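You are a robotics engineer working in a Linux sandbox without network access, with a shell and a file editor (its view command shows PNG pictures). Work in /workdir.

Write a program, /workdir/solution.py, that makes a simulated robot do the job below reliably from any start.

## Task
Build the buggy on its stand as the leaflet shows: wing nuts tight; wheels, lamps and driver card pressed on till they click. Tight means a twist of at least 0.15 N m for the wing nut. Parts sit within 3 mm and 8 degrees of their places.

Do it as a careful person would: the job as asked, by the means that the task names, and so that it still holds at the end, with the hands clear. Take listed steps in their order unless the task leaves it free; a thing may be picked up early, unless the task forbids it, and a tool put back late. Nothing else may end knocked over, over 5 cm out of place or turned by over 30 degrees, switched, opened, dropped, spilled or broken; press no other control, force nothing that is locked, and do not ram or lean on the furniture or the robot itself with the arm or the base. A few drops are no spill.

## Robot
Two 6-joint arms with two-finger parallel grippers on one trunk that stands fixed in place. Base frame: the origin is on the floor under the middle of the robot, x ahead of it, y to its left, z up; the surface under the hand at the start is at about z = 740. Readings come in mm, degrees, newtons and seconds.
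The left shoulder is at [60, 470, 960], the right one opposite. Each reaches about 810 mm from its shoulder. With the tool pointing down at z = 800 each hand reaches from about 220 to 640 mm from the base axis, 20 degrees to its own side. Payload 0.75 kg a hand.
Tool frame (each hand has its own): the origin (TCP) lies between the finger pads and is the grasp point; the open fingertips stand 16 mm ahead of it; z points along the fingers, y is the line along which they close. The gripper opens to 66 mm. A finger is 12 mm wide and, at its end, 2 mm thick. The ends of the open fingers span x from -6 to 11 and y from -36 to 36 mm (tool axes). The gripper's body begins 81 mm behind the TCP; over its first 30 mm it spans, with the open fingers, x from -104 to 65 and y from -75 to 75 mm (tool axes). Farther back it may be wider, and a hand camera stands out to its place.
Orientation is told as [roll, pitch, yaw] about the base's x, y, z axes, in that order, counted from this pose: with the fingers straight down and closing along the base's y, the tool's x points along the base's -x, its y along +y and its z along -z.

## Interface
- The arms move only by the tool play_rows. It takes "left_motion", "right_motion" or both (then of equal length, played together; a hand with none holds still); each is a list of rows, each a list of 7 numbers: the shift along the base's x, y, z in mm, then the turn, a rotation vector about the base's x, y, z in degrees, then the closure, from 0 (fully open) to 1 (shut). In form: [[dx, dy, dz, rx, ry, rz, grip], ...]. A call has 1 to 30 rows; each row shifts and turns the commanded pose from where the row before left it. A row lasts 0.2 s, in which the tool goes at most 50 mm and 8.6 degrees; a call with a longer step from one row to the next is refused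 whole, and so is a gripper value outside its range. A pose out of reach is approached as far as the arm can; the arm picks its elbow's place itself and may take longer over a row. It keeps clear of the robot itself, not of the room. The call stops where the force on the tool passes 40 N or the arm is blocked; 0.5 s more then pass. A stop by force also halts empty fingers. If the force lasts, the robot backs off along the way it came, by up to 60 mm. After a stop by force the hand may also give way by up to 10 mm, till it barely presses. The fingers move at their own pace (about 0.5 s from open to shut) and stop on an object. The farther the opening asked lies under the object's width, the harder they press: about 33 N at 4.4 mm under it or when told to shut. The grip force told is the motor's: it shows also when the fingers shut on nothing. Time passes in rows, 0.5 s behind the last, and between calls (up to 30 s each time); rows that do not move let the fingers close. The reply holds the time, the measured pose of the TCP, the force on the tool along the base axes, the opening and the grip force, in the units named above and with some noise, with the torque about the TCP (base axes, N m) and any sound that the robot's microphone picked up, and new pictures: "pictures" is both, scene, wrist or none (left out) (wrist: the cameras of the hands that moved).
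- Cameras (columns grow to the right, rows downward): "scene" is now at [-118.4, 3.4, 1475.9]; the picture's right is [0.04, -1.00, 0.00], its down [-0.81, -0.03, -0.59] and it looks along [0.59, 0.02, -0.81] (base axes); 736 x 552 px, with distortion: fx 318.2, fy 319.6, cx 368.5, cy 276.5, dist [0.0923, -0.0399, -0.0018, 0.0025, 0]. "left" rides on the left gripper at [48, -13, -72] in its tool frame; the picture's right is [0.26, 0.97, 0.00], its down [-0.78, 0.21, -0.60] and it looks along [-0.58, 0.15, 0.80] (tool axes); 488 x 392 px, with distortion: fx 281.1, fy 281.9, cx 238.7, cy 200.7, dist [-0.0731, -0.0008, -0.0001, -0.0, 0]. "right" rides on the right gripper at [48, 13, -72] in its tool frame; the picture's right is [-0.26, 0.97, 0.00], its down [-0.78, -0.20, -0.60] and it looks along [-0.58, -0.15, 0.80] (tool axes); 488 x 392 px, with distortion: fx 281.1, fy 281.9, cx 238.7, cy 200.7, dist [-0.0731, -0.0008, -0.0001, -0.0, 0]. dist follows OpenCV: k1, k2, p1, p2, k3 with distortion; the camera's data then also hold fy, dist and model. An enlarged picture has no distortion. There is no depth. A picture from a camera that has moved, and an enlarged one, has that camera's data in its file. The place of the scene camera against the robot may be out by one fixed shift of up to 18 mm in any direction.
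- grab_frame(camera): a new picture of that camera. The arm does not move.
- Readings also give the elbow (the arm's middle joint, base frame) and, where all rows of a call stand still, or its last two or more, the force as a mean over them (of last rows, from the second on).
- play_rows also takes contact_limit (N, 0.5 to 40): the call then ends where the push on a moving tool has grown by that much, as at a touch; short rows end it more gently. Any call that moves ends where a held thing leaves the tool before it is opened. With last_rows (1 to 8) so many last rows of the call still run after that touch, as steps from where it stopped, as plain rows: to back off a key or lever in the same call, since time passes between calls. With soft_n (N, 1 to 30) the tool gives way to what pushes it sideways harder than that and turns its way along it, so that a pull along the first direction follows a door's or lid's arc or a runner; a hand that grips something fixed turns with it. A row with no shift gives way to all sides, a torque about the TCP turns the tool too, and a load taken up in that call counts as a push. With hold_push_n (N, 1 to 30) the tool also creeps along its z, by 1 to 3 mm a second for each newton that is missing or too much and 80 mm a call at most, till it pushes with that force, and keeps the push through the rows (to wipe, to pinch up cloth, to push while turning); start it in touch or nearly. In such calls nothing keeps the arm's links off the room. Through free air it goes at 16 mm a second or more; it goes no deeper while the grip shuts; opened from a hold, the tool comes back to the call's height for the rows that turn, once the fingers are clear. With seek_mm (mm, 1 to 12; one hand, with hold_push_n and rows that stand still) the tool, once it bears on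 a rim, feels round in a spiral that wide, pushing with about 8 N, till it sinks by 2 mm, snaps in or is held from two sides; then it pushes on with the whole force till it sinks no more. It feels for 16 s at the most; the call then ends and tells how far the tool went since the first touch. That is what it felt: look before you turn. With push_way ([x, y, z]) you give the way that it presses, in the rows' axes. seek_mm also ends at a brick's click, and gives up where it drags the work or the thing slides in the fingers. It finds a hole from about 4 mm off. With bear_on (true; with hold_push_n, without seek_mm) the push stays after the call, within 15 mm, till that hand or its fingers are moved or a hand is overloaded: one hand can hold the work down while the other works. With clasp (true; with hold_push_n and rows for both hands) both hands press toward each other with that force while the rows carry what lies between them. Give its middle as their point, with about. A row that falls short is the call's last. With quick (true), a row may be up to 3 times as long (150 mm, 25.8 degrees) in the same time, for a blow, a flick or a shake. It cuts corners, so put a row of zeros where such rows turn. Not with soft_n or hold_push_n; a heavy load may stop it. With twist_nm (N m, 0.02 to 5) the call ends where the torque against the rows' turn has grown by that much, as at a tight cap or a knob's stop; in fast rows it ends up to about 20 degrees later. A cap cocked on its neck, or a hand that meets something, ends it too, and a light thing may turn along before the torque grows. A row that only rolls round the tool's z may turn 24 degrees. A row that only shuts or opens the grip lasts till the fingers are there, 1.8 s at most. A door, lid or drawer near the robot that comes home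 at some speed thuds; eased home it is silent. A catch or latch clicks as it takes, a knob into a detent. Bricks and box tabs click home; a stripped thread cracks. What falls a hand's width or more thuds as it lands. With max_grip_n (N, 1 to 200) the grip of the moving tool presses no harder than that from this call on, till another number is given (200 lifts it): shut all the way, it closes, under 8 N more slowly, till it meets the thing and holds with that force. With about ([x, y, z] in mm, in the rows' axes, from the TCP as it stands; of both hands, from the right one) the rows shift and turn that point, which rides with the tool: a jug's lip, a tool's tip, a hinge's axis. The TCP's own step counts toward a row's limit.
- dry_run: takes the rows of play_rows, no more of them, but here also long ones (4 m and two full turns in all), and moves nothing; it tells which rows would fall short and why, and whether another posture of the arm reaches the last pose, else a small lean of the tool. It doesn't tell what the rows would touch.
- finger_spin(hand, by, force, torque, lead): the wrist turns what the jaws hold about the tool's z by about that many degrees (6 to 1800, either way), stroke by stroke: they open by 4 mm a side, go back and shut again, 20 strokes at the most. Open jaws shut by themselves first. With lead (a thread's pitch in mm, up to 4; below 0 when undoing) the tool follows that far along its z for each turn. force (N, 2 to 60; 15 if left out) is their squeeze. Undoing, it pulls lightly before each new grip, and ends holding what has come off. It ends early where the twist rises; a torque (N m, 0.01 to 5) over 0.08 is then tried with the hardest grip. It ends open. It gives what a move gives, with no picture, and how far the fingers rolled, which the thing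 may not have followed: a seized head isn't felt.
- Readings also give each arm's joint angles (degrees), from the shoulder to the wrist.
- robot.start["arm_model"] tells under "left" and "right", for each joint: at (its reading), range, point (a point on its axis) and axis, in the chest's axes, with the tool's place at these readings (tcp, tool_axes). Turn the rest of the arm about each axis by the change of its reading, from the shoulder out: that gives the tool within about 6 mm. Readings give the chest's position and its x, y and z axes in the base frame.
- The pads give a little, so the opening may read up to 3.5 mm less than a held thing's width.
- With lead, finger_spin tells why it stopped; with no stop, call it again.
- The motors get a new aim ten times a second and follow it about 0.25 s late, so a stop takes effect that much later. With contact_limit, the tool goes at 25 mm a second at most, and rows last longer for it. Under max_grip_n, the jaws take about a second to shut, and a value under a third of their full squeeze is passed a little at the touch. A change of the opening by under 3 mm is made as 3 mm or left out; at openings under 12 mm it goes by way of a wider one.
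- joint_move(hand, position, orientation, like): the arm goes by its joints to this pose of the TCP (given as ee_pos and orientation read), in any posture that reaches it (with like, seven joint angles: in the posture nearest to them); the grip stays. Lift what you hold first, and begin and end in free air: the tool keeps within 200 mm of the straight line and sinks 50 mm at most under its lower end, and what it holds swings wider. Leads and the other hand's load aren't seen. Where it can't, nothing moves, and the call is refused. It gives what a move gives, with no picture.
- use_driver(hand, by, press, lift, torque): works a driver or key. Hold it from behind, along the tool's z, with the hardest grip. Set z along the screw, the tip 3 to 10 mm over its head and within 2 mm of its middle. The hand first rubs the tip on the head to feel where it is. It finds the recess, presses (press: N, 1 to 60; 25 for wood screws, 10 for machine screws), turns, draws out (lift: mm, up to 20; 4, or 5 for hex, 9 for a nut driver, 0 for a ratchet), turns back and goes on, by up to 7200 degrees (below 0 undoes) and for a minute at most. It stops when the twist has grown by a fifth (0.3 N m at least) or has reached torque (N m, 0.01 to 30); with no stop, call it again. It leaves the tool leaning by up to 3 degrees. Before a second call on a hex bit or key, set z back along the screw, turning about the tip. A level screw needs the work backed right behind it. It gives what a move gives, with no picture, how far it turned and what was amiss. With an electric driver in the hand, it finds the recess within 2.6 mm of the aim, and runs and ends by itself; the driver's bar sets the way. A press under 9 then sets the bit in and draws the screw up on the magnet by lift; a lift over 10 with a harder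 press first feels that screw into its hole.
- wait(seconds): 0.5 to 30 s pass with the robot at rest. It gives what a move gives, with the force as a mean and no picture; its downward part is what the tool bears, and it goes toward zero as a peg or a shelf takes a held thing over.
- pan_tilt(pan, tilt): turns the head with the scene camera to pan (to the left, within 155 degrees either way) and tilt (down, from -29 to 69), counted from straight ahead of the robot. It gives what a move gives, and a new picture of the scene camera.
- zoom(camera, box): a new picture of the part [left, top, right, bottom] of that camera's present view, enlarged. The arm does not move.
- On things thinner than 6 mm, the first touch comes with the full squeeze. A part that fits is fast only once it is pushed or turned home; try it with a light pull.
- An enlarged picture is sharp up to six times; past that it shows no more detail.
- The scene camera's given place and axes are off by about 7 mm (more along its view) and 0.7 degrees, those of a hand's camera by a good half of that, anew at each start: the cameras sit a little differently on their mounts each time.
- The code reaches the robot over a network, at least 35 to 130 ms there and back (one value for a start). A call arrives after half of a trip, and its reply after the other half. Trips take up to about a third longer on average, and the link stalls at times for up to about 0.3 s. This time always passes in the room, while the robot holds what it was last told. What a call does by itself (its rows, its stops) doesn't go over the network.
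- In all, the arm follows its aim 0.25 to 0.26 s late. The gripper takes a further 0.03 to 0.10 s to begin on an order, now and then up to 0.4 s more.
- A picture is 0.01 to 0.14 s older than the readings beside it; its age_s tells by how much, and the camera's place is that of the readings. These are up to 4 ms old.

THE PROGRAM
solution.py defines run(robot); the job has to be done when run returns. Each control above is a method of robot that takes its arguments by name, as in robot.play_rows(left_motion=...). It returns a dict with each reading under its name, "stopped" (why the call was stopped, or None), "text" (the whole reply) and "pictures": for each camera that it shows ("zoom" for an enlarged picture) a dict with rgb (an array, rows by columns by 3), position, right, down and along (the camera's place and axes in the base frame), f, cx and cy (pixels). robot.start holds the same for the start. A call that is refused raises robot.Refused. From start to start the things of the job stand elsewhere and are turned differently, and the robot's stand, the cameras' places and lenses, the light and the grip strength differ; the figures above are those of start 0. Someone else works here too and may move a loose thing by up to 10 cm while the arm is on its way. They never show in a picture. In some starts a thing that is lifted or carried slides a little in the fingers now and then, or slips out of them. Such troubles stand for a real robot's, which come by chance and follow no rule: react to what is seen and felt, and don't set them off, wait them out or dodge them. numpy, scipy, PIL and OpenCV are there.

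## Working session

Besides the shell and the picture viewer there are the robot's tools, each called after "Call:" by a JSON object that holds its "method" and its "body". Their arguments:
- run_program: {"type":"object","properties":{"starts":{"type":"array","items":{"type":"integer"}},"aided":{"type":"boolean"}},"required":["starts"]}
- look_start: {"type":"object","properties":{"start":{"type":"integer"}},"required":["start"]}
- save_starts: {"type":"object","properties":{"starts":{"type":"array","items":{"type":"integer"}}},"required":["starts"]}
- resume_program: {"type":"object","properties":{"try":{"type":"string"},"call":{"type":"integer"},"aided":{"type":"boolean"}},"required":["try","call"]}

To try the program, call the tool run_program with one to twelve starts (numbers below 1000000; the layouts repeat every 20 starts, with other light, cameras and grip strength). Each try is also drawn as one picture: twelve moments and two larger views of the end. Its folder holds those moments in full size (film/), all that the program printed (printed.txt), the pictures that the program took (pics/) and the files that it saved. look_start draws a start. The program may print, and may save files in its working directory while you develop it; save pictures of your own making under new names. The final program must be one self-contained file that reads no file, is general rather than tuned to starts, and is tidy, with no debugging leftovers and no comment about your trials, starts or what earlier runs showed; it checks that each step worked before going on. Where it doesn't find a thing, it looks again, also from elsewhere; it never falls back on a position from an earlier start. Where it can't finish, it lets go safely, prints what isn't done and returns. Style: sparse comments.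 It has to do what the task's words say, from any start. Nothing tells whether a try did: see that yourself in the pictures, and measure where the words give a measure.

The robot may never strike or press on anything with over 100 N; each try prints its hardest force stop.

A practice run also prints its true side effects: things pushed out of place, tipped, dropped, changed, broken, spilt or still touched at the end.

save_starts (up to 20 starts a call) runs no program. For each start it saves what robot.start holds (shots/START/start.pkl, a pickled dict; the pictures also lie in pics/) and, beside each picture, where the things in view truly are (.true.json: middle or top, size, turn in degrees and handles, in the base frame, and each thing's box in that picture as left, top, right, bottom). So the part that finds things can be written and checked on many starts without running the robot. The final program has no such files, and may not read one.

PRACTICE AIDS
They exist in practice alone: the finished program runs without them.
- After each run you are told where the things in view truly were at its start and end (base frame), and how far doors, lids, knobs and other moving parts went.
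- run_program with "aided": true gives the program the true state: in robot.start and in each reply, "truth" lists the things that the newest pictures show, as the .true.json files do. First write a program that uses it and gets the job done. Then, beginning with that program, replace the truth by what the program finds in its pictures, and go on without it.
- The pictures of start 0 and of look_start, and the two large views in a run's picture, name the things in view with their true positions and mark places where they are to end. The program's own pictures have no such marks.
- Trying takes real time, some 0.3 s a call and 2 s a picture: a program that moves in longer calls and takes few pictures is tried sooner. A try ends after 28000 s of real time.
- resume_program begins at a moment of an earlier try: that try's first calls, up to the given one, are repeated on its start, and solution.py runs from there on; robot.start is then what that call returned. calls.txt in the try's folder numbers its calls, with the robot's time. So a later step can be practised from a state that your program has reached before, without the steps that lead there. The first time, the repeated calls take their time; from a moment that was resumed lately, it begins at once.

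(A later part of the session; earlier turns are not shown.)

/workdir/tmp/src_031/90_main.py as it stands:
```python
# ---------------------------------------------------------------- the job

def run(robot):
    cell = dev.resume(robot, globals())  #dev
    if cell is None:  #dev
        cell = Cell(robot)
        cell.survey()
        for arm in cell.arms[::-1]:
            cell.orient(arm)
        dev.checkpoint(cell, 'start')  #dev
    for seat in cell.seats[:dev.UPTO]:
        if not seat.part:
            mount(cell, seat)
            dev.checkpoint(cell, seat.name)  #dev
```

```bash
cd /workdir && ls && wc -l src/*
```

```text
__pycache__
build.py
cfg.json
crop.py
dev.py
dev0.py
dev1.py
dev2.py
e1.py
e10.py
e11.py
e2.py
e3.py
e4.py
e5.py
e6.py
e7.py
e8.py
e9.py
ed.py
est.py
kin.py
lib.py
pics
plot.py
pmodel.py
runs
shots
show.py
solution.py
src
start0
t1.py
t10.py
t11.py
t12.py
t13.py
t14.py
t15.py
t16.py
t17.py
t18.py
t19.py
t2.py
t20.py
t21.py
t22.py
t23.py
t23f.py
t24.py
t25.py
t26.py
t27.py
t28.py
t29.py
t3.py
t30.py
t31.py
t32.py
t33.py
t34.py
t35.py
t36.py
t37.py
t38.py
t39.py
t4.py
t40.py
t41.py
t42.py
t43.py
t44.py
t45.py
t46.py
t47.py
t48.py
t49.py
t5.py
t6.py
t7.py
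t8.py
t9.py
t_ed.py
tmp
tools_m.py
    77 src/10_math.py
   121 src/20_solids.py
   205 src/30_vision.py
   186 src/40_models.py
   104 src/45_hand.py
   254 src/50_find.py
   216 src/60_plan.py
   354 src/70_arm.py
   153 src/75_cell.py
   165 src/80_skills.py
   246 src/81_fit.py
   118 src/82_screw.py
   103 src/90_main.py
  2302 total
```

```bash
cd /workdir && cat src/90_main.py && cat dev.py && cat build.py
```

```text
# ---------------------------------------------------------------- the job

def choose(cell, seat):
    """The part to fetch for a seat, and the first leg of its way."""
    if not cell.loose(seat.kind):
        cell.sweep()
    goal = (cell.chassis @ seat.T)[:3, 3]
    for closely in (False, True):
        for part in sorted(cell.loose(seat.kind), key=lambda p: norm(p.centre - goal)):
            if closely:
                inspect(cell, cell.arms, part)
            leg = make_plan(cell, part, seat)
            if leg:
                return part, leg
    raise Trouble(f'no {seat.kind.name} is to be had')


def mount(cell, seat):
    """Brings a part into a seat. Returns the arm that did."""
    part, leg = choose(cell, seat)
    for _ in range(5):
        begun = pick(cell, part, seat, leg)
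        arm, leg = begun.arm, make_plan(cell, part, seat, begun.arm)
        if leg and leg.last:
            insert(cell, arm, seat, leg)
            return arm
        if begun.last or not leg:
            cell.failures.append((arm, begun.leave.T))
        if leg:
            set_down(cell, arm, leg.to, leg.leave)
        else:
            put_aside(cell, arm)
        leg = make_plan(cell, part, seat)
    raise Trouble(f'the {part.kind.name} cannot be held as its seat demands')


def fasten(cell, arm, seat):
    """Sees that the part in a seat is all the way home, and clicked or tight."""
    for _ in range(3):
        out = examine(cell, arm, seat)
        if seat.kind is NUT:
            seat.part.T = shifted(nearest_goal(NUT, cell.chassis @ seat.T, seat.part.T), Z * out)
            return Spanner(cell, seat).tighten()
        if seat.fast if seat.click else out < 2:
            return
        arm = press_home(cell, seat, out)
    raise Trouble(f'the {seat.name} does not go home')


def clear_hands(cell):
    for arm in cell.arms:
        arm.rise()
    for arm in cell.arms:
        if arm.part:
            put_aside(cell, arm)


def persist(cell, step, tries):
    """Does a step; after any trouble clears the hands, looks at the board anew and tries again."""
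    for attempt in range(tries):
        try:
            if attempt:
                clear_hands(cell)
                cell.survey()
            step()
            return True
        except Trouble as trouble:
            print('trouble:', trouble)
            dev.note('TROUBLE', trouble)  #dev
    return False


def begin(cell):
    if not cell.parts:
        cell.survey()
    for arm in cell.arms[::-1]:
        cell.orient(arm)
    cell.sweep()
    dev.checkpoint(cell, 'start')  #dev


def fill(cell, seat):
    arm = cell.arms[0] if seat.part else mount(cell, seat)
    dev.checkpoint(cell, 'in ' + seat.name)  #dev
    fasten(cell, arm, seat)


def withdraw(cell):
    clear_hands(cell)
    for arm in cell.arms:
        arm.park()


def run(robot):
    if dev.run(robot, globals()): return  #dev
    cell = Cell(robot)
    todo = list(cell.seats)
    if persist(cell, lambda: begin(cell), 3):
        while todo and persist(cell, lambda: fill(cell, todo[0]), 8):
            todo.pop(0)
    if cell.bearings:
        persist(cell, lambda: withdraw(cell), 3)
    print('not done: ' + ', '.join(seat.name for seat in todo) if todo else 'the buggy is built')
import os,pickle,time,json,atexit
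import numpy as np,cv2
CFG=json.load(open('/workdir/cfg.json'))
UPTO=CFG.get('upto',99)
G=None; N=0; T=0; T0=time.time(); MOVES=[]; SN=0; LIVE=False
def fmt(a):
    if isinstance(a,(float,np.floating)): return '%.2f'%a
    if isinstance(a,np.ndarray): return '['+' '.join('%.1f'%x for x in a.ravel())+']'
    return str(a)
def note(*a):
    line='%d %.0fs '%(N,T)+' '.join(map(fmt,a))
    if LIVE: open('log.txt','a').write(line+'\n')
    else: print(line)
def count(r):
    global N,T
    N+=1
    if r and 'time' in r:
        T=r['time']
        if r.get('stopped'): note('STOP',r['stopped'][:200])
        s=[v for k,v in r.items() if 'sound' in k or 'hear' in k or 'micro' in k]
        if s: note('SOUND',s)
        for k in r:
            if k not in KEYS: KEYS.add(k); note('key',k,str(r[k])[:80]) if len(KEYS)>26 else 0
KEYS=set()
def move(arm,before,piece,free,opt):
    pickle.dump(dict(n=N,side=arm.side,before=before,aims=np.array(piece),after=arm.q,free=free,opt=opt,lead=arm.play.lead(arm.q),band=arm.play.band.copy(),held=bool(arm.part),F=arm.force,M=arm.moment),open('moves.pkl','ab'))
def snap(v,movers,others,tag):
    if not LIVE or not CFG.get('snap',1): return
    os.makedirs('dbg',exist_ok=True)
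    pickle.dump(dict(T=v.T,movers=[(name(s),T) for s,T in movers],others=[(name(s),T) for s,T in others],f=v.f,c=v.c,png=cv2.imencode('.jpg',v.rgb[...,::-1],[1,97])[1]),open('dbg/%04d_%s.pkl'%(N,tag),'wb'))
def name(s):
    for k,o in G.items():
        if o is s: return k
        if getattr(o,'shape',None) is s and hasattr(o,'pinches'): return k+'.shape'
    for k in (1,-1):
        if G['FINGERS'][k] is s: return 'FINGERS[%d]'%k
class P(pickle.Pickler):
    def persistent_id(s,o):
        if o is s.robot: return 'robot'
        if isinstance(o,type) or type(o).__name__ in('Kind','Shape'):
            for k,v in G.items():
                if v is o and (not isinstance(o,type) or o.__module__==G['Cell'].__module__): return k
class U(pickle.Unpickler):
    def persistent_load(s,k): return s.robot if k=='robot' else G[k]
def checkpoint(cell,tag,**kw):
    cell.kw=kw
    r,cell.reply=cell.reply,None
    with open('ck_%d.pkl'%N,'wb') as f:
        p=P(f); p.robot=cell.robot; p.dump((cell,N))
    cell.reply=r
    note('CHECKPOINT',tag,'real %.0f'%(time.time()-T0))
def load(path,robot,g):
    global G; G=g
    u=U(open(path,'rb')); u.robot=robot
    cell,n=u.load()
    fresh=g['make_seats']()
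    for s,f in zip(cell.seats,fresh):
        for k,v in f.__dict__.items():
            if k not in('part','fast') or not hasattr(s,k): setattr(s,k,v)
    for k,v in dict(clicks=0,failures=[],ghosts=[],landmark=(cell.bearings.board(),cell.bearings.board())).items():
        if not hasattr(cell,k): setattr(cell,k,v)
    for a in cell.arms:
        if not hasattr(a,'braced'): a.braced=None
    return cell,n
def resume(robot,g):
    global G,N,LIVE,T,T0; G=g; LIVE=True; N=0; T0=time.time()
    if robot.start['time']<0.01: return None
    cell,N=load('/workdir/runs/'+CFG['resume'],robot,g); cell.reply=robot.start
    if 'left_ee_pos' in robot.start:
        for a in cell.arms: a.hear(robot.start)
    return cell

def seats(cell):
    if 'seats' in CFG: return [cell.seats[int(i)] for i in str(CFG['seats']).split(',')]
    return [s for s in cell.seats[:UPTO] if not getattr(s,'done',False)]

def run(robot,g):
    import traceback
    if 'plain' in CFG:
        resume(robot,g); return False
    cell=resume(robot,g); bad=[]
    def guard(f):
        def step():
            try: f()
            except g['Trouble']: raise
            except Exception as e:
                if not isinstance(e,(ValueError,TypeError,IndexError,AttributeError,NameError,KeyError,ZeroDivisionError,np.linalg.LinAlgError,cv2.error)): raise
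                note('BUG',traceback.format_exc()[-900:]); print('BUG',repr(e)[:100]); raise g['Trouble']('bug')
        return step
    if cell is None:
        cell=g['Cell'](robot)
        if not g['persist'](cell,guard(lambda:g['begin'](cell)),3): return True
    for seat in seats(cell):
        t=T
        if not g['persist'](cell,guard(lambda:g['fill'](cell,seat)),CFG.get('tries',4)):
            bad.append(seat.name); note('GIVEN UP',seat.name)
            try: g['clear_hands'](cell)
            except g['Trouble']: pass
        seat.done=True
        checkpoint(cell,'DONE %s took %.0f'%(seat.name,T-t))
        if len(bad)>2: break
    g['persist'](cell,guard(lambda:g['withdraw'](cell)),2)
    print('given up:',bad,'sim %.0f real %.0f'%(T,time.time()-T0)); return True
import glob,sys,json,re
final='final' in sys.argv
cfg={}
for a in sys.argv[1:]:
    if '=' in a:
        k,v=a.split('=',1); cfg[k]=int(v) if v.lstrip('-').isdigit() else v
json.dump(cfg,open('/workdir/cfg.json','w'))
src='\n\n'.join(open(f).read() for f in sorted(glob.glob('/workdir/src/*.py')))
if final:
    src=''.join(l for l in src.splitlines(True) if not l.rstrip().endswith('#dev'))
    assert 'dev.' not in src
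else:
    src="import sys; sys.path.insert(0,'/workdir'); import dev\n"+src
    if 'exp' in cfg: src+='\n'+open('/workdir/'+cfg['exp']).read()
open('/workdir/solution.py','w').write(src); compile(src,'solution.py','exec'); print('built',cfg,len(src.splitlines()))
```

```bash
cd /workdir && cat src/10_math.py src/40_models.py src/45_hand.py
```

```text
import math

import cv2
import numpy as np
from scipy.optimize import linprog, nnls
from scipy.spatial.transform import Rotation

X, Y, Z = np.eye(3)
RAD = math.pi / 180
DOWN = np.diag([-1.0, 1.0, -1.0])


def vec(*a):
    return np.array(a, float)


def norm(v):
    return float(np.linalg.norm(v))


def unit(v):
    return v / max(norm(v), 1e-12)


def rot(v):
    return cv2.Rodrigues(np.asarray(v, float) * RAD)[0]


def rotvec(R):
    v = vec(R[2, 1] - R[1, 2], R[0, 2] - R[2, 0], R[1, 0] - R[0, 1])
    a = math.atan2(norm(v), R[0, 0] + R[1, 1] + R[2, 2] - 1)
    return unit(v) * a / RAD if a < 3 else Rotation.from_matrix(R).as_rotvec(degrees=True)


def angle(a, b):
    return math.degrees(math.acos(min(1.0, max(-1.0, float(unit(a) @ unit(b))))))


def pose(p=(0, 0, 0), R=None):
    T = np.eye(4)
    T[:3, 3] = p
    if R is not None:
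        T[:3, :3] = R
    return T


def inv(T):
    return pose(-T[:3, :3].T @ T[:3, 3], T[:3, :3].T)


def apply(T, P):
    return np.asarray(P, float) @ T[:3, :3].T + T[:3, 3]


def shifted(T, d):
    return pose(T[:3, 3] + d, T[:3, :3])


def motion(d, about):
    """Rigid motion by shift d[:3] and turn d[3:] about a point."""
    R = rot(d[3:])
    return pose(about + d[:3] - R @ about, R)


def between(A, B, about=None):
    """The shift and turn that take pose A to pose B."""
    about = A[:3, 3] if about is None else about
    M = B @ inv(A)
    return np.r_[apply(M, about) - about, rotvec(M[:3, :3])]


def spread(shift, turn, R=np.eye(3)):
    """Square root of a pose covariance, from deviations along the axes of R."""
    L = np.zeros((6, 6))
    L[:3, :3] = R * (np.ones(3) * shift)
    L[3:, 3:] = R * (np.ones(3) * turn)
    return L
# ---------------------------------------------------------------- the kit
# Lengths are in mm. The world frame is the board's: origin on the middle of the mat, x away from the robot.

BLUE, TAN, DARK, TYRE, RED = (65, 100, 150), (190, 170, 120), (58, 58, 64), (48, 46, 46), (130, 36, 42)
YELLOW, STEEL, WHITE, TEAL = (218, 172, 38), (125, 128, 133), (210, 208, 202), (64, 136, 141)
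GREEN, AMBER, GREY, HOLE = (55, 120, 75), (215, 118, 30), (92, 92, 98), (18, 20, 24)
GOLD, PINK, TABLE, GRIPPER = (225, 185, 70), (130, 100, 112), (122, 122, 124), (40, 40, 43)
MAT, TABLE_Z, MAT_HEIGHT = vec(170, 420), -9.0, 749.0
MAST_HOLDER = vec(116.2, -341, 0)
BOTH = (1, -1)


def walls(x, y, hx, hy, wx, wy, h, colour):
    return [box(x - hx, x + hx, y - hy, y - hy + wy, 0, h, colour), box(x - hx, x + hx, y + hy - wy, y + hy, 0, h, colour),
            box(x - hx, x - hx + wx, y - hy + wy, y + hy - wy, 0, h, colour),
            box(x + hx - wx, x + hx, y - hy + wy, y + hy - wy, 0, h, colour)]


def block(x, y, hx, hy, z0, z1, colour, **kw):
    return box(x - hx, x + hx, y - hy, y + hy, z0, z1, colour, **kw)


def rounded(x0, x1, hy, z0, z1, c, colour):
    def ring(i, z):
        a, b, y, k = x0 + i, x1 - i, hy - i, c - 0.586 * i
        return [(a + k, -y, z), (b - k, -y, z), (b, k - y, z), (b, y - k, z), (b - k, y, z), (a + k, y, z), (a, y - k, z),
                (a, k - y, z)]
    solid = Solid([ring(c, z0), ring(0, z0 + c), ring(0, z1 - c), ring(c, z1)], colour)
    solid.smooth[:] = True
    return solid


def make_board():
    solids = [block(0, 0, *MAT, -0.3, 0, BLUE), block(0, 0, *MAT, TABLE_Z, -0.3, TAN, trust=0.1),
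              box(-220, 500, -700, 680, -40, TABLE_Z, TABLE, trust=0), rod(MAST_HOLDER, 10, 0, 15.7, TAN)]
    for s in BOTH:
        solids += [block(20.3 + s * 109.2, 0, 3.6, 20, 0, 20, TAN), block(20.3, s * 49.3, 20, 2.9, 0, 20, TAN),
                   block(35.6 + s * 3.5, -351.2, 2, 17, 0, 7.7, TAN), block(18.3, 341.3 + s * 25.1, 48.3, 3, 0, 8, TAN)]
        solids += [block(x + s * 16, y, 1.7, 11, 0, 5, TAN, trust=0.2) for x in (-102, -12) for y in (134.2, -134.2)]
    return Shape(solids, [[(x, -400, 0), (x, 400, 0)] for x in range(-160, 161, 20)] +
                 [[(-160, y, 0), (160, y, 0)] for y in range(-400, 401, 20)])


def make_chassis():
    solids = [block(0, 0, 105.2, 46, -4, 0, TAN), rod((91.9, 0), 8, 0, 15, DARK), rod((91.9, 0), 4.4, 15, 15.02, HOLE)]
    solids += walls(-18.15, 0, 4.8, 18.8, 3.3, 2, 7.7, (250, 248, 240)) + walls(15.1, 0, 11.85, 16.3, 2.5, 2.5, 9.85, DARK)
    for a in BOTH:
        solids += [block(a * 55.5, 0, 5.8, 17.9, 0, 21.5, DARK), rod((a * 55.5, 0), 2.5, 21.5, 39, STEEL, sides=12, trust=0.5),
                   rod((-94.7, a * 30), 2.45, 0, 18.5, (110, 110, 110), sides=12, trust=0.5)]
        for b in BOTH:
            solids += walls(a * 41.85, b * 33.2, 34.95, 12.65, 2.6, 2.6, 5.6, DARK)
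            solids.append(rod((a * 55.5, b * 13.55), 2, 21.5, 28, STEEL, sides=12, trust=0.2))
    return Shape(solids)


BOARD, CHASSIS = make_board(), make_chassis()
ON_STAND = pose((20.3, 0, 21))


def turns(axis, step, span=360):
    return [rot(axis * a) for a in np.arange(0, span, step)]


class Kind:
    """A type of part.

    rests: the ways it lies on a flat, of which the first `steady` are fit to set it down in.
    pinches: (point, closing axis, width, how far the fingertips pass the point).
    twins: turns that leave it the same.
    keys: the points that have to line up with its seat.
    """

    def __init__(self, name, solids, rests, steady, pinches, twins=(np.eye(3),), axis=None, keys=((0, 0, 0),)):
        self.name, self.steady, self.pinches, self.axis = name, steady, pinches, axis
        self.shape = Shape(solids, shiny=all(tuple(s.colour) == STEEL for s in solids))
        self.twins, self.keys = np.array([pose(R=R) for R in twins]), vec(*keys)
        self.outline = skin(box(*np.c_[self.shape.lo, self.shape.hi].ravel(), DARK), 6)
        self.rests = [pose(-(R @ solids[0].centre) * (1, 1, 0) - Z * (self.shape.points @ R[2]).min(), R) for R in rests]

    def turn(self, A, B):
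        """The least angle between two poses of such a part."""
        trace = np.einsum('ij,nji->n', A[:3, :3].T @ B[:3, :3], self.twins[:, :3, :3]).max()
        return math.degrees(math.acos(np.clip((trace - 1) / 2, -1, 1)))


def make_motor():
    t = np.linspace(-1, 1, 5) * math.asin(0.77)
    can = [(10 * s * math.sin(a), 10 * s * math.cos(a)) for s in BOTH for a in t]
    solids = [rounded(-10.9, 26, 9.35, -11.2, 11.2, 1.2, YELLOW), box(42.7, 46.1, -8.3, 8.3, -10.2, 10.2, WHITE, trust=0.4),
              prism(can, 26, 45, (138, 152, 162), 'x', curved=True, trust=0.4),
              prism(can, 45, 50.2, (150, 154, 156), 'x', curved=True, trust=0.4),
              rod((0, 0), 4.5, 50.2, 52.4, (150, 154, 156), 'x', sides=12, trust=0.3),
              rod((0, 0), 4.2, 9.35, 14.5, (180, 135, 20), 'y', sides=16),
              lathe((0, 0), [(2.7, 14.5), (2.7, 22), (2, 23.2)], (195, 190, 190), 'y', sides=12)]
    pinches = [((x, 0, z), Y, 18.7, 0) for x, h in ((13, 2), (20, 2), (21, 5.5), (-6, 6.5)) for z in (-h, h)]
    pinches += [((35.5, 0, 0), Y, 15.4, 1), ((18, 0, 0), Z, 22.4, 2)]
    return Kind('motor', solids, [np.eye(3), rot(X * 180), rot(X * 90), rot(Y * -90), rot(X * -55), rot(X * -125)], 3, pinches,
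                keys=[(-10, 0, 0), (46, 0, 0)])


def make_plank(name, hx, hy, hz, holes, colour):
    solids = [block(0, 0, hx, hy, -hz, hz, colour)] + [rod((0, y), r, -hz - 0.02, hz + 0.02, HOLE, sides=16) for y, r in holes]
    pinches = [((0, y, 0), X, 2 * hx, 1.5) for y in (0, 8, -8, 20, -20, 32, -32)] + [((0, 0, 0), Z, 2 * hz, 1.5)]
    pinches += [((0, y, 0), unit(vec(hx, 0, z)), 2 * math.hypot(hx, hz), 2.5) for y in (0, hy - 7, 7 - hy) for z in (-hz, hz)]
    return Kind(name, solids, [np.eye(3), rot(Y * 90), rot(Y * 34)], 2, pinches,
                [np.eye(3), rot(X * 180), rot(Y * 180), rot(Z * 180)], keys=[(0, y, 0) for y, _ in holes[-2:]])


def make_nut():
    wing = [(5, 1.2), (7, 1.2), (14, 7.2), (14, 15), (10.2, 16), (4.2, 7.2)]
    solids = [rod((0, 0), 5.8, 0, 7.2, STEEL, sides=16), rod((0, 0), 2.8, -0.02, 7.22, STEEL, sides=16)]
    solids += [prism([(s * x, z) for x, z in wing], -1.2, 1.2, STEEL, 'y') for s in BOTH]
    rests = [np.eye(3), rot(X * 90), rot(X * 113), rot(Y * 130.6)]
    return Kind('wing nut', solids, rests, 2, [((0, 0, 10.5), X, 28, 0.7), ((0, 0, 4.5), Y, 11.2, 0.5)], turns(Z, 180))


def make_wheel():
    solids = [rod((0, 0), 6.8, -8.9, 8.8, RED, 'y', sides=16), rod((0, 0), 22.4, 5.5, 8.9, RED, 'y', sides=32),
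              rod((0, 0), 3.2, -8.92, -8.8, (60, 18, 20), 'y', sides=12, trust=0.5)]
    for k in range(12):
        t = (k + np.linspace(0, 1, 4)) * 30 * RAD
        arc = np.c_[np.cos(t), np.sin(t)]
        solids.append(prism(np.r_[arc * 26.05, arc[[3, 0]] * 22.3], -7.8, 7.8, TYRE, 'y', curved=True))
    return Kind('wheel', solids, [rot(X * -90), np.eye(3), rot(X * 87)], 1, [((0, 0, 0), X, 52, 4)], turns(Y, 15), axis=Y)


def make_lamp():
    solids = [rod((0, 0), 7, 0, 8.9, (198, 196, 192)),
              lathe((0, 0), [(6.9, 8.9), (6.8, 12), (5.3, 15), (3.1, 17), (1, 17.8)], AMBER, sides=16)]
    pinches = [((0, 0, 7.5), Y, 14, 1.5), ((0, 0, 8.9), Z, 17.8, 2.5)]
    return Kind('lamp', solids, [np.eye(3), rot(Y * 90)], 2, pinches, turns(Z, 15), axis=Z)


def make_card():
    solids = [block(0, 0, 0.8, 15.1, 0, 42.2, GREEN), block(0, 0, 6, 9.2, 22.5, 40.5, (66, 66, 72))]
    solids += [block(0, (k - 2.5) * 4.7, 0.83, 1.4, 1, 9.3, GOLD, trust=0.5) for k in range(6)]
    pinches = [((0, 0, 31.5), X, 12, 1.5), ((0, 0, 31.5), Y, 30.2, 1), ((0, 0, 22), Y, 30.2, 1)]
    return Kind('driver card', solids, [rot(Y * 90), rot(Y * 103), rot(X * 90)], 1, pinches, turns(Z, 180),
                keys=[(0, 15, 0), (0, -15, 0)])


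def make_battery():
    solids = [rounded(-8.7, 8.7, 13.1, 0, 44.8, 0.6, (32, 40, 54)), block(0, 0, 8.73, 12.5, 30.4, 44, (40, 130, 85)),
              block(0, 0, 8.1, 13.13, 30.4, 44, (40, 130, 85), trust=0.3)]
    solids += [rod((0, s * 6.5), 3.4, 44.8, 48, (100, 100, 105), sides=12, trust=0.3) for s in BOTH]
    pinches = [((0, 0, z), axis, width, 1) for z in (24, 36) for axis, width in ((X, 17.4), (Y, 26.2))]
    return Kind('battery', solids, [np.eye(3), rot(Y * 90), rot(X * 90)], 3, pinches, turns(Z, 180),
                keys=[(0, 13, 0), (0, -13, 0)])


def make_mast():
    solids = [rod((0, 0), 4, 0, 104.5, (135, 122, 92), sides=16), rod((0, 0), 4.05, 82, 102, PINK, sides=16, trust=0.4),
              box(4, 30, -0.5, 0.5, 82, 102, PINK)]
    pinches = [((0, 0, z), R @ X, 8, 3) for z in (36, 66) for R in turns(Z, 15, 180)]
    pinches += [((0, 0, z), X, 8, past) for z in (50, 66) for past in (1.5, 0.3, -1)]
    return Kind('flag mast', solids, [rot(X * 90), rot(X * -90), np.eye(3)], 2, pinches)


MOTOR, NUT, WHEEL, LAMP = make_motor(), make_nut(), make_wheel(), make_lamp()
CARD, BATTERY, MAST = make_card(), make_battery(), make_mast()
BAR = make_plank('clamp bar', 8, 42, 3, [(0, 3), (13.55, 2.65), (-13.55, 2.65)], TEAL)
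BUMPER = make_plank('bumper', 9, 46, 6, [(30, 3.15), (-30, 3.15)], GREY)


class Seat:
    """Where a part belongs on the chassis: it enters along `way` and goes in by `travel`."""

    def __init__(self, name, kind, at, travel, R=None, way=-Z, click=False, drop=0.0, room=0.5):
        self.name, self.kind, self.T, self.travel, self.way, self.click = name, kind, pose(at, R), travel, way, click
        self.drop, self.room = drop, room
        self.part, self.fast = None, False


def make_seats():
    """The seats in the leaflet's order."""
    ends, sides = {1: 'rear', -1: 'front'}, {1: 'left', -1: 'right'}
    corners = [(a, b, f'{ends[a]} {sides[b]}') for a in BOTH for b in BOTH]
    seats = [Seat(f'{name} motor', MOTOR, (a * 62.6, b * 33.2, 11.2), 5.6, np.diag([-a, b, -a * b]), room=1.2) for a, b, name in corners]
    seats += [Seat(f'{ends[a]} clamp bar', BAR, (a * 55.5, 0, 25.4), 16.6) for a in BOTH]
    seats += [Seat(f'{ends[a]} wing nut', NUT, (a * 55.5, 0, 28.4), 10.6, drop=6) for a in BOTH]
    seats += [Seat(f'{name} wheel', WHEEL, (a * 62.6, b * 56.8, 11.2), 8.5, np.diag([b, b, 1]), -b * Y, True)
              for a, b, name in corners]
    seats.append(Seat('bumper', BUMPER, (-94.7, 0, 6), 18.5, drop=8))
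    seats += [Seat(f'{sides[b]} lamp', LAMP, (-94.7, b * 30, 12), 6.5, click=True) for b in BOTH]
    return seats + [Seat('driver card', CARD, (-18.15, 0, 0), 7.7, click=True), Seat('battery', BATTERY, (15.1, 0, 0), 9.85),
                    Seat('flag mast', MAST, (91.9, 0, 0), 15)]
# ---------------------------------------------------------------- gripper and arm geometry

TIP = vec(4.2, 0, 16)
WIDE = 66.0
LENS = vec(48, 0, -72)
UPPER, FORE, HAND, CROOK = math.hypot(59.55, 300), 300.0, 199.75, math.degrees(math.atan2(59.55, 300))
STIFFNESS = vec(1.38, 4.6, 4.0, 1.36, 0.645, 0.55)  # N m for a degree
LIMITS = np.array([[-175, 175], [-104, 70], [2, 178], [-175, 175], [10, 126], [-175, 175]], float)


def make_finger(s):
    blade = Solid([[(-0.9, 0, 16), (9.2, 0, 16), (9.2, s * 1.5, 16), (-0.9, s * 1.5, 16)],
                   [(-19.6, s * 5.2, -33), (18.4, s * 5.2, -33), (18.4, s * 23.5, -33), (-19.6, s * 23.5, -33)]], GRIPPER)
    blade.smooth[:] = True
    bulge = [(-19.9, -33), (18.4, -33), (27, -40), (31, -48), (27, -57), (-24, -57), (-29, -48)]
    return Shape([blade, prism(bulge, s * 5, s * 29, GRIPPER, 'y', trust=0), box(-22, 21, s * 6, s * 28, -74, -57, GRIPPER, trust=0)])


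FINGERS = {s: make_finger(s) for s in BOTH}
PALM = Shape([box(-22, 20, -75, 75, -102, -73, GRIPPER), box(-33, 20, -60, 60, -102, -90, GRIPPER),
              box(38, 68, -28, 28, -96, -66, GRIPPER), box(18, 60, -22, 22, -120, -90, GRIPPER),
              box(-38, 18, -20, 20, -134, -100, GRIPPER), box(-115, -38, -24, 24, -140, -93, GRIPPER),
              box(-28, 28, -36, 36, -230, -134, GRIPPER)])
FINGER_SKIN = np.concatenate([skin(s, gap) for s, gap in zip(FINGERS[1].solids, (3.5, 9, 12))])
PALM_SKIN = np.concatenate([skin(s, 14) for s in PALM.solids])


def hand_points(opening):
    one = FINGER_SKIN + Y * opening / 2
    return np.r_[one, one * (1, -1, 1), PALM_SKIN]


# The farther from the fingertips, the less well a point's place is known.
HAND_SLACK = np.clip((10 - hand_points(0)[:, 2]) * 0.055, 0, 7)


def finger_things(T, opening):
    return [(FINGERS[s], T @ pose(s * Y * opening / 2)) for s in BOTH]


def clearance(points, things, slack=0.0, enough=8.0):
    """The least distance from the points, less their slack, to the things; no more than `enough`."""
    least, reach = enough, enough + np.max(slack)
    slack = np.broadcast_to(slack, len(points))
    lo, hi = points.min(0) - reach, points.max(0) + reach
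    for shape, T in things:
        c = apply(T, shape.centre)
        if norm(c - np.clip(c, lo, hi)) > shape.radius:
            continue
        P = (points - T[:3, 3]) @ T[:3, :3]
        near = ((P > shape.lo - reach) & (P < shape.hi + reach)).all(1)
        if not near.any():
            continue
        P, give = P[near], slack[near]
        for j in np.nonzero(((shape.los < P.max(0) + reach) & (shape.his > P.min(0) - reach)).all(1))[0]:
            s = shape.solids[j]
            least = min(least, ((P @ s.n.T - s.d).max(1) - give).min())
    return float(least)


def about_z(a):
    c, s = math.cos(a * RAD), math.sin(a * RAD)
    return np.array([[c, -s, 0], [s, c, 0], [0, 0, 1]])


def about_y(a):
    c, s = math.cos(a * RAD), math.sin(a * RAD)
    return np.array([[c, 0, s], [0, 1, 0], [-s, 0, c]])


def forward(side, q):
    """The tool's pose in the base frame, and its Jacobian about the TCP for degrees."""
    shoulder = vec(60, 470 * side, 960)
    A = about_z(-side * q[0])
    B = A @ about_y(q[1])
    C = B @ about_y(q[2])
    D = C @ about_z(-side * q[3])
    R = D @ about_y(q[4]) @ about_z(-side * q[5])
    elbow = shoulder + B @ vec(59.55, 0, 300)
    wrist = elbow + C[:, 2] * FORE
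    tcp = wrist + R[:, 2] * HAND
    axes = np.array([-side * Z, A[:, 1], A[:, 1], -side * C[:, 2], D[:, 1], -side * R[:, 2]])
    levers = tcp - np.array([shoulder, shoulder, elbow, wrist, wrist, wrist])
    return pose(tcp, R), np.c_[np.cross(axes, levers) * RAD, axes].T


def inverse(side, T):
    """Joint angles for one or many tool poses in the base frame, and the wrist's distance from the shoulder."""
    R = T[..., :3, :3]
    W = T[..., :3, 3] - R[..., 2] * HAND - vec(60, 470 * side, 960)
    d = np.linalg.norm(W, axis=-1)
    az, dip = np.arctan2(W[..., 1], W[..., 0]), np.arccos(W[..., 2] / d)
    a = np.arccos(np.clip((UPPER ** 2 + d ** 2 - FORE ** 2) / (2 * UPPER * d), -1, 1))
    b = np.arccos(np.clip((FORE ** 2 + d ** 2 - UPPER ** 2) / (2 * FORE * d), -1, 1))
    ca, sa, cb, sb = [v[..., None] for v in (np.cos(az), np.sin(az), np.cos(dip + b), np.sin(dip + b))]
    u, v, w = ca * R[..., 0, :] + sa * R[..., 1, :], ca * R[..., 1, :] - sa * R[..., 0, :], R[..., 2, :]
    u, w = cb * u - sb * w, sb * u + cb * w
    q = [-side * az, dip - a - CROOK * RAD, a + b + CROOK * RAD, -side * np.arctan2(v[..., 2], u[..., 2]),
         np.arccos(np.clip(w[..., 2], -1, 1)), -side * np.arctan2(w[..., 1], -w[..., 0])]
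    return np.stack(q, -1) / RAD, d


def within(q, d, margin=0.0, reach=603.0):
    return ((q >= LIMITS[:, 0] + margin) & (q <= LIMITS[:, 1] - margin)).all(-1) & (d < reach)
```

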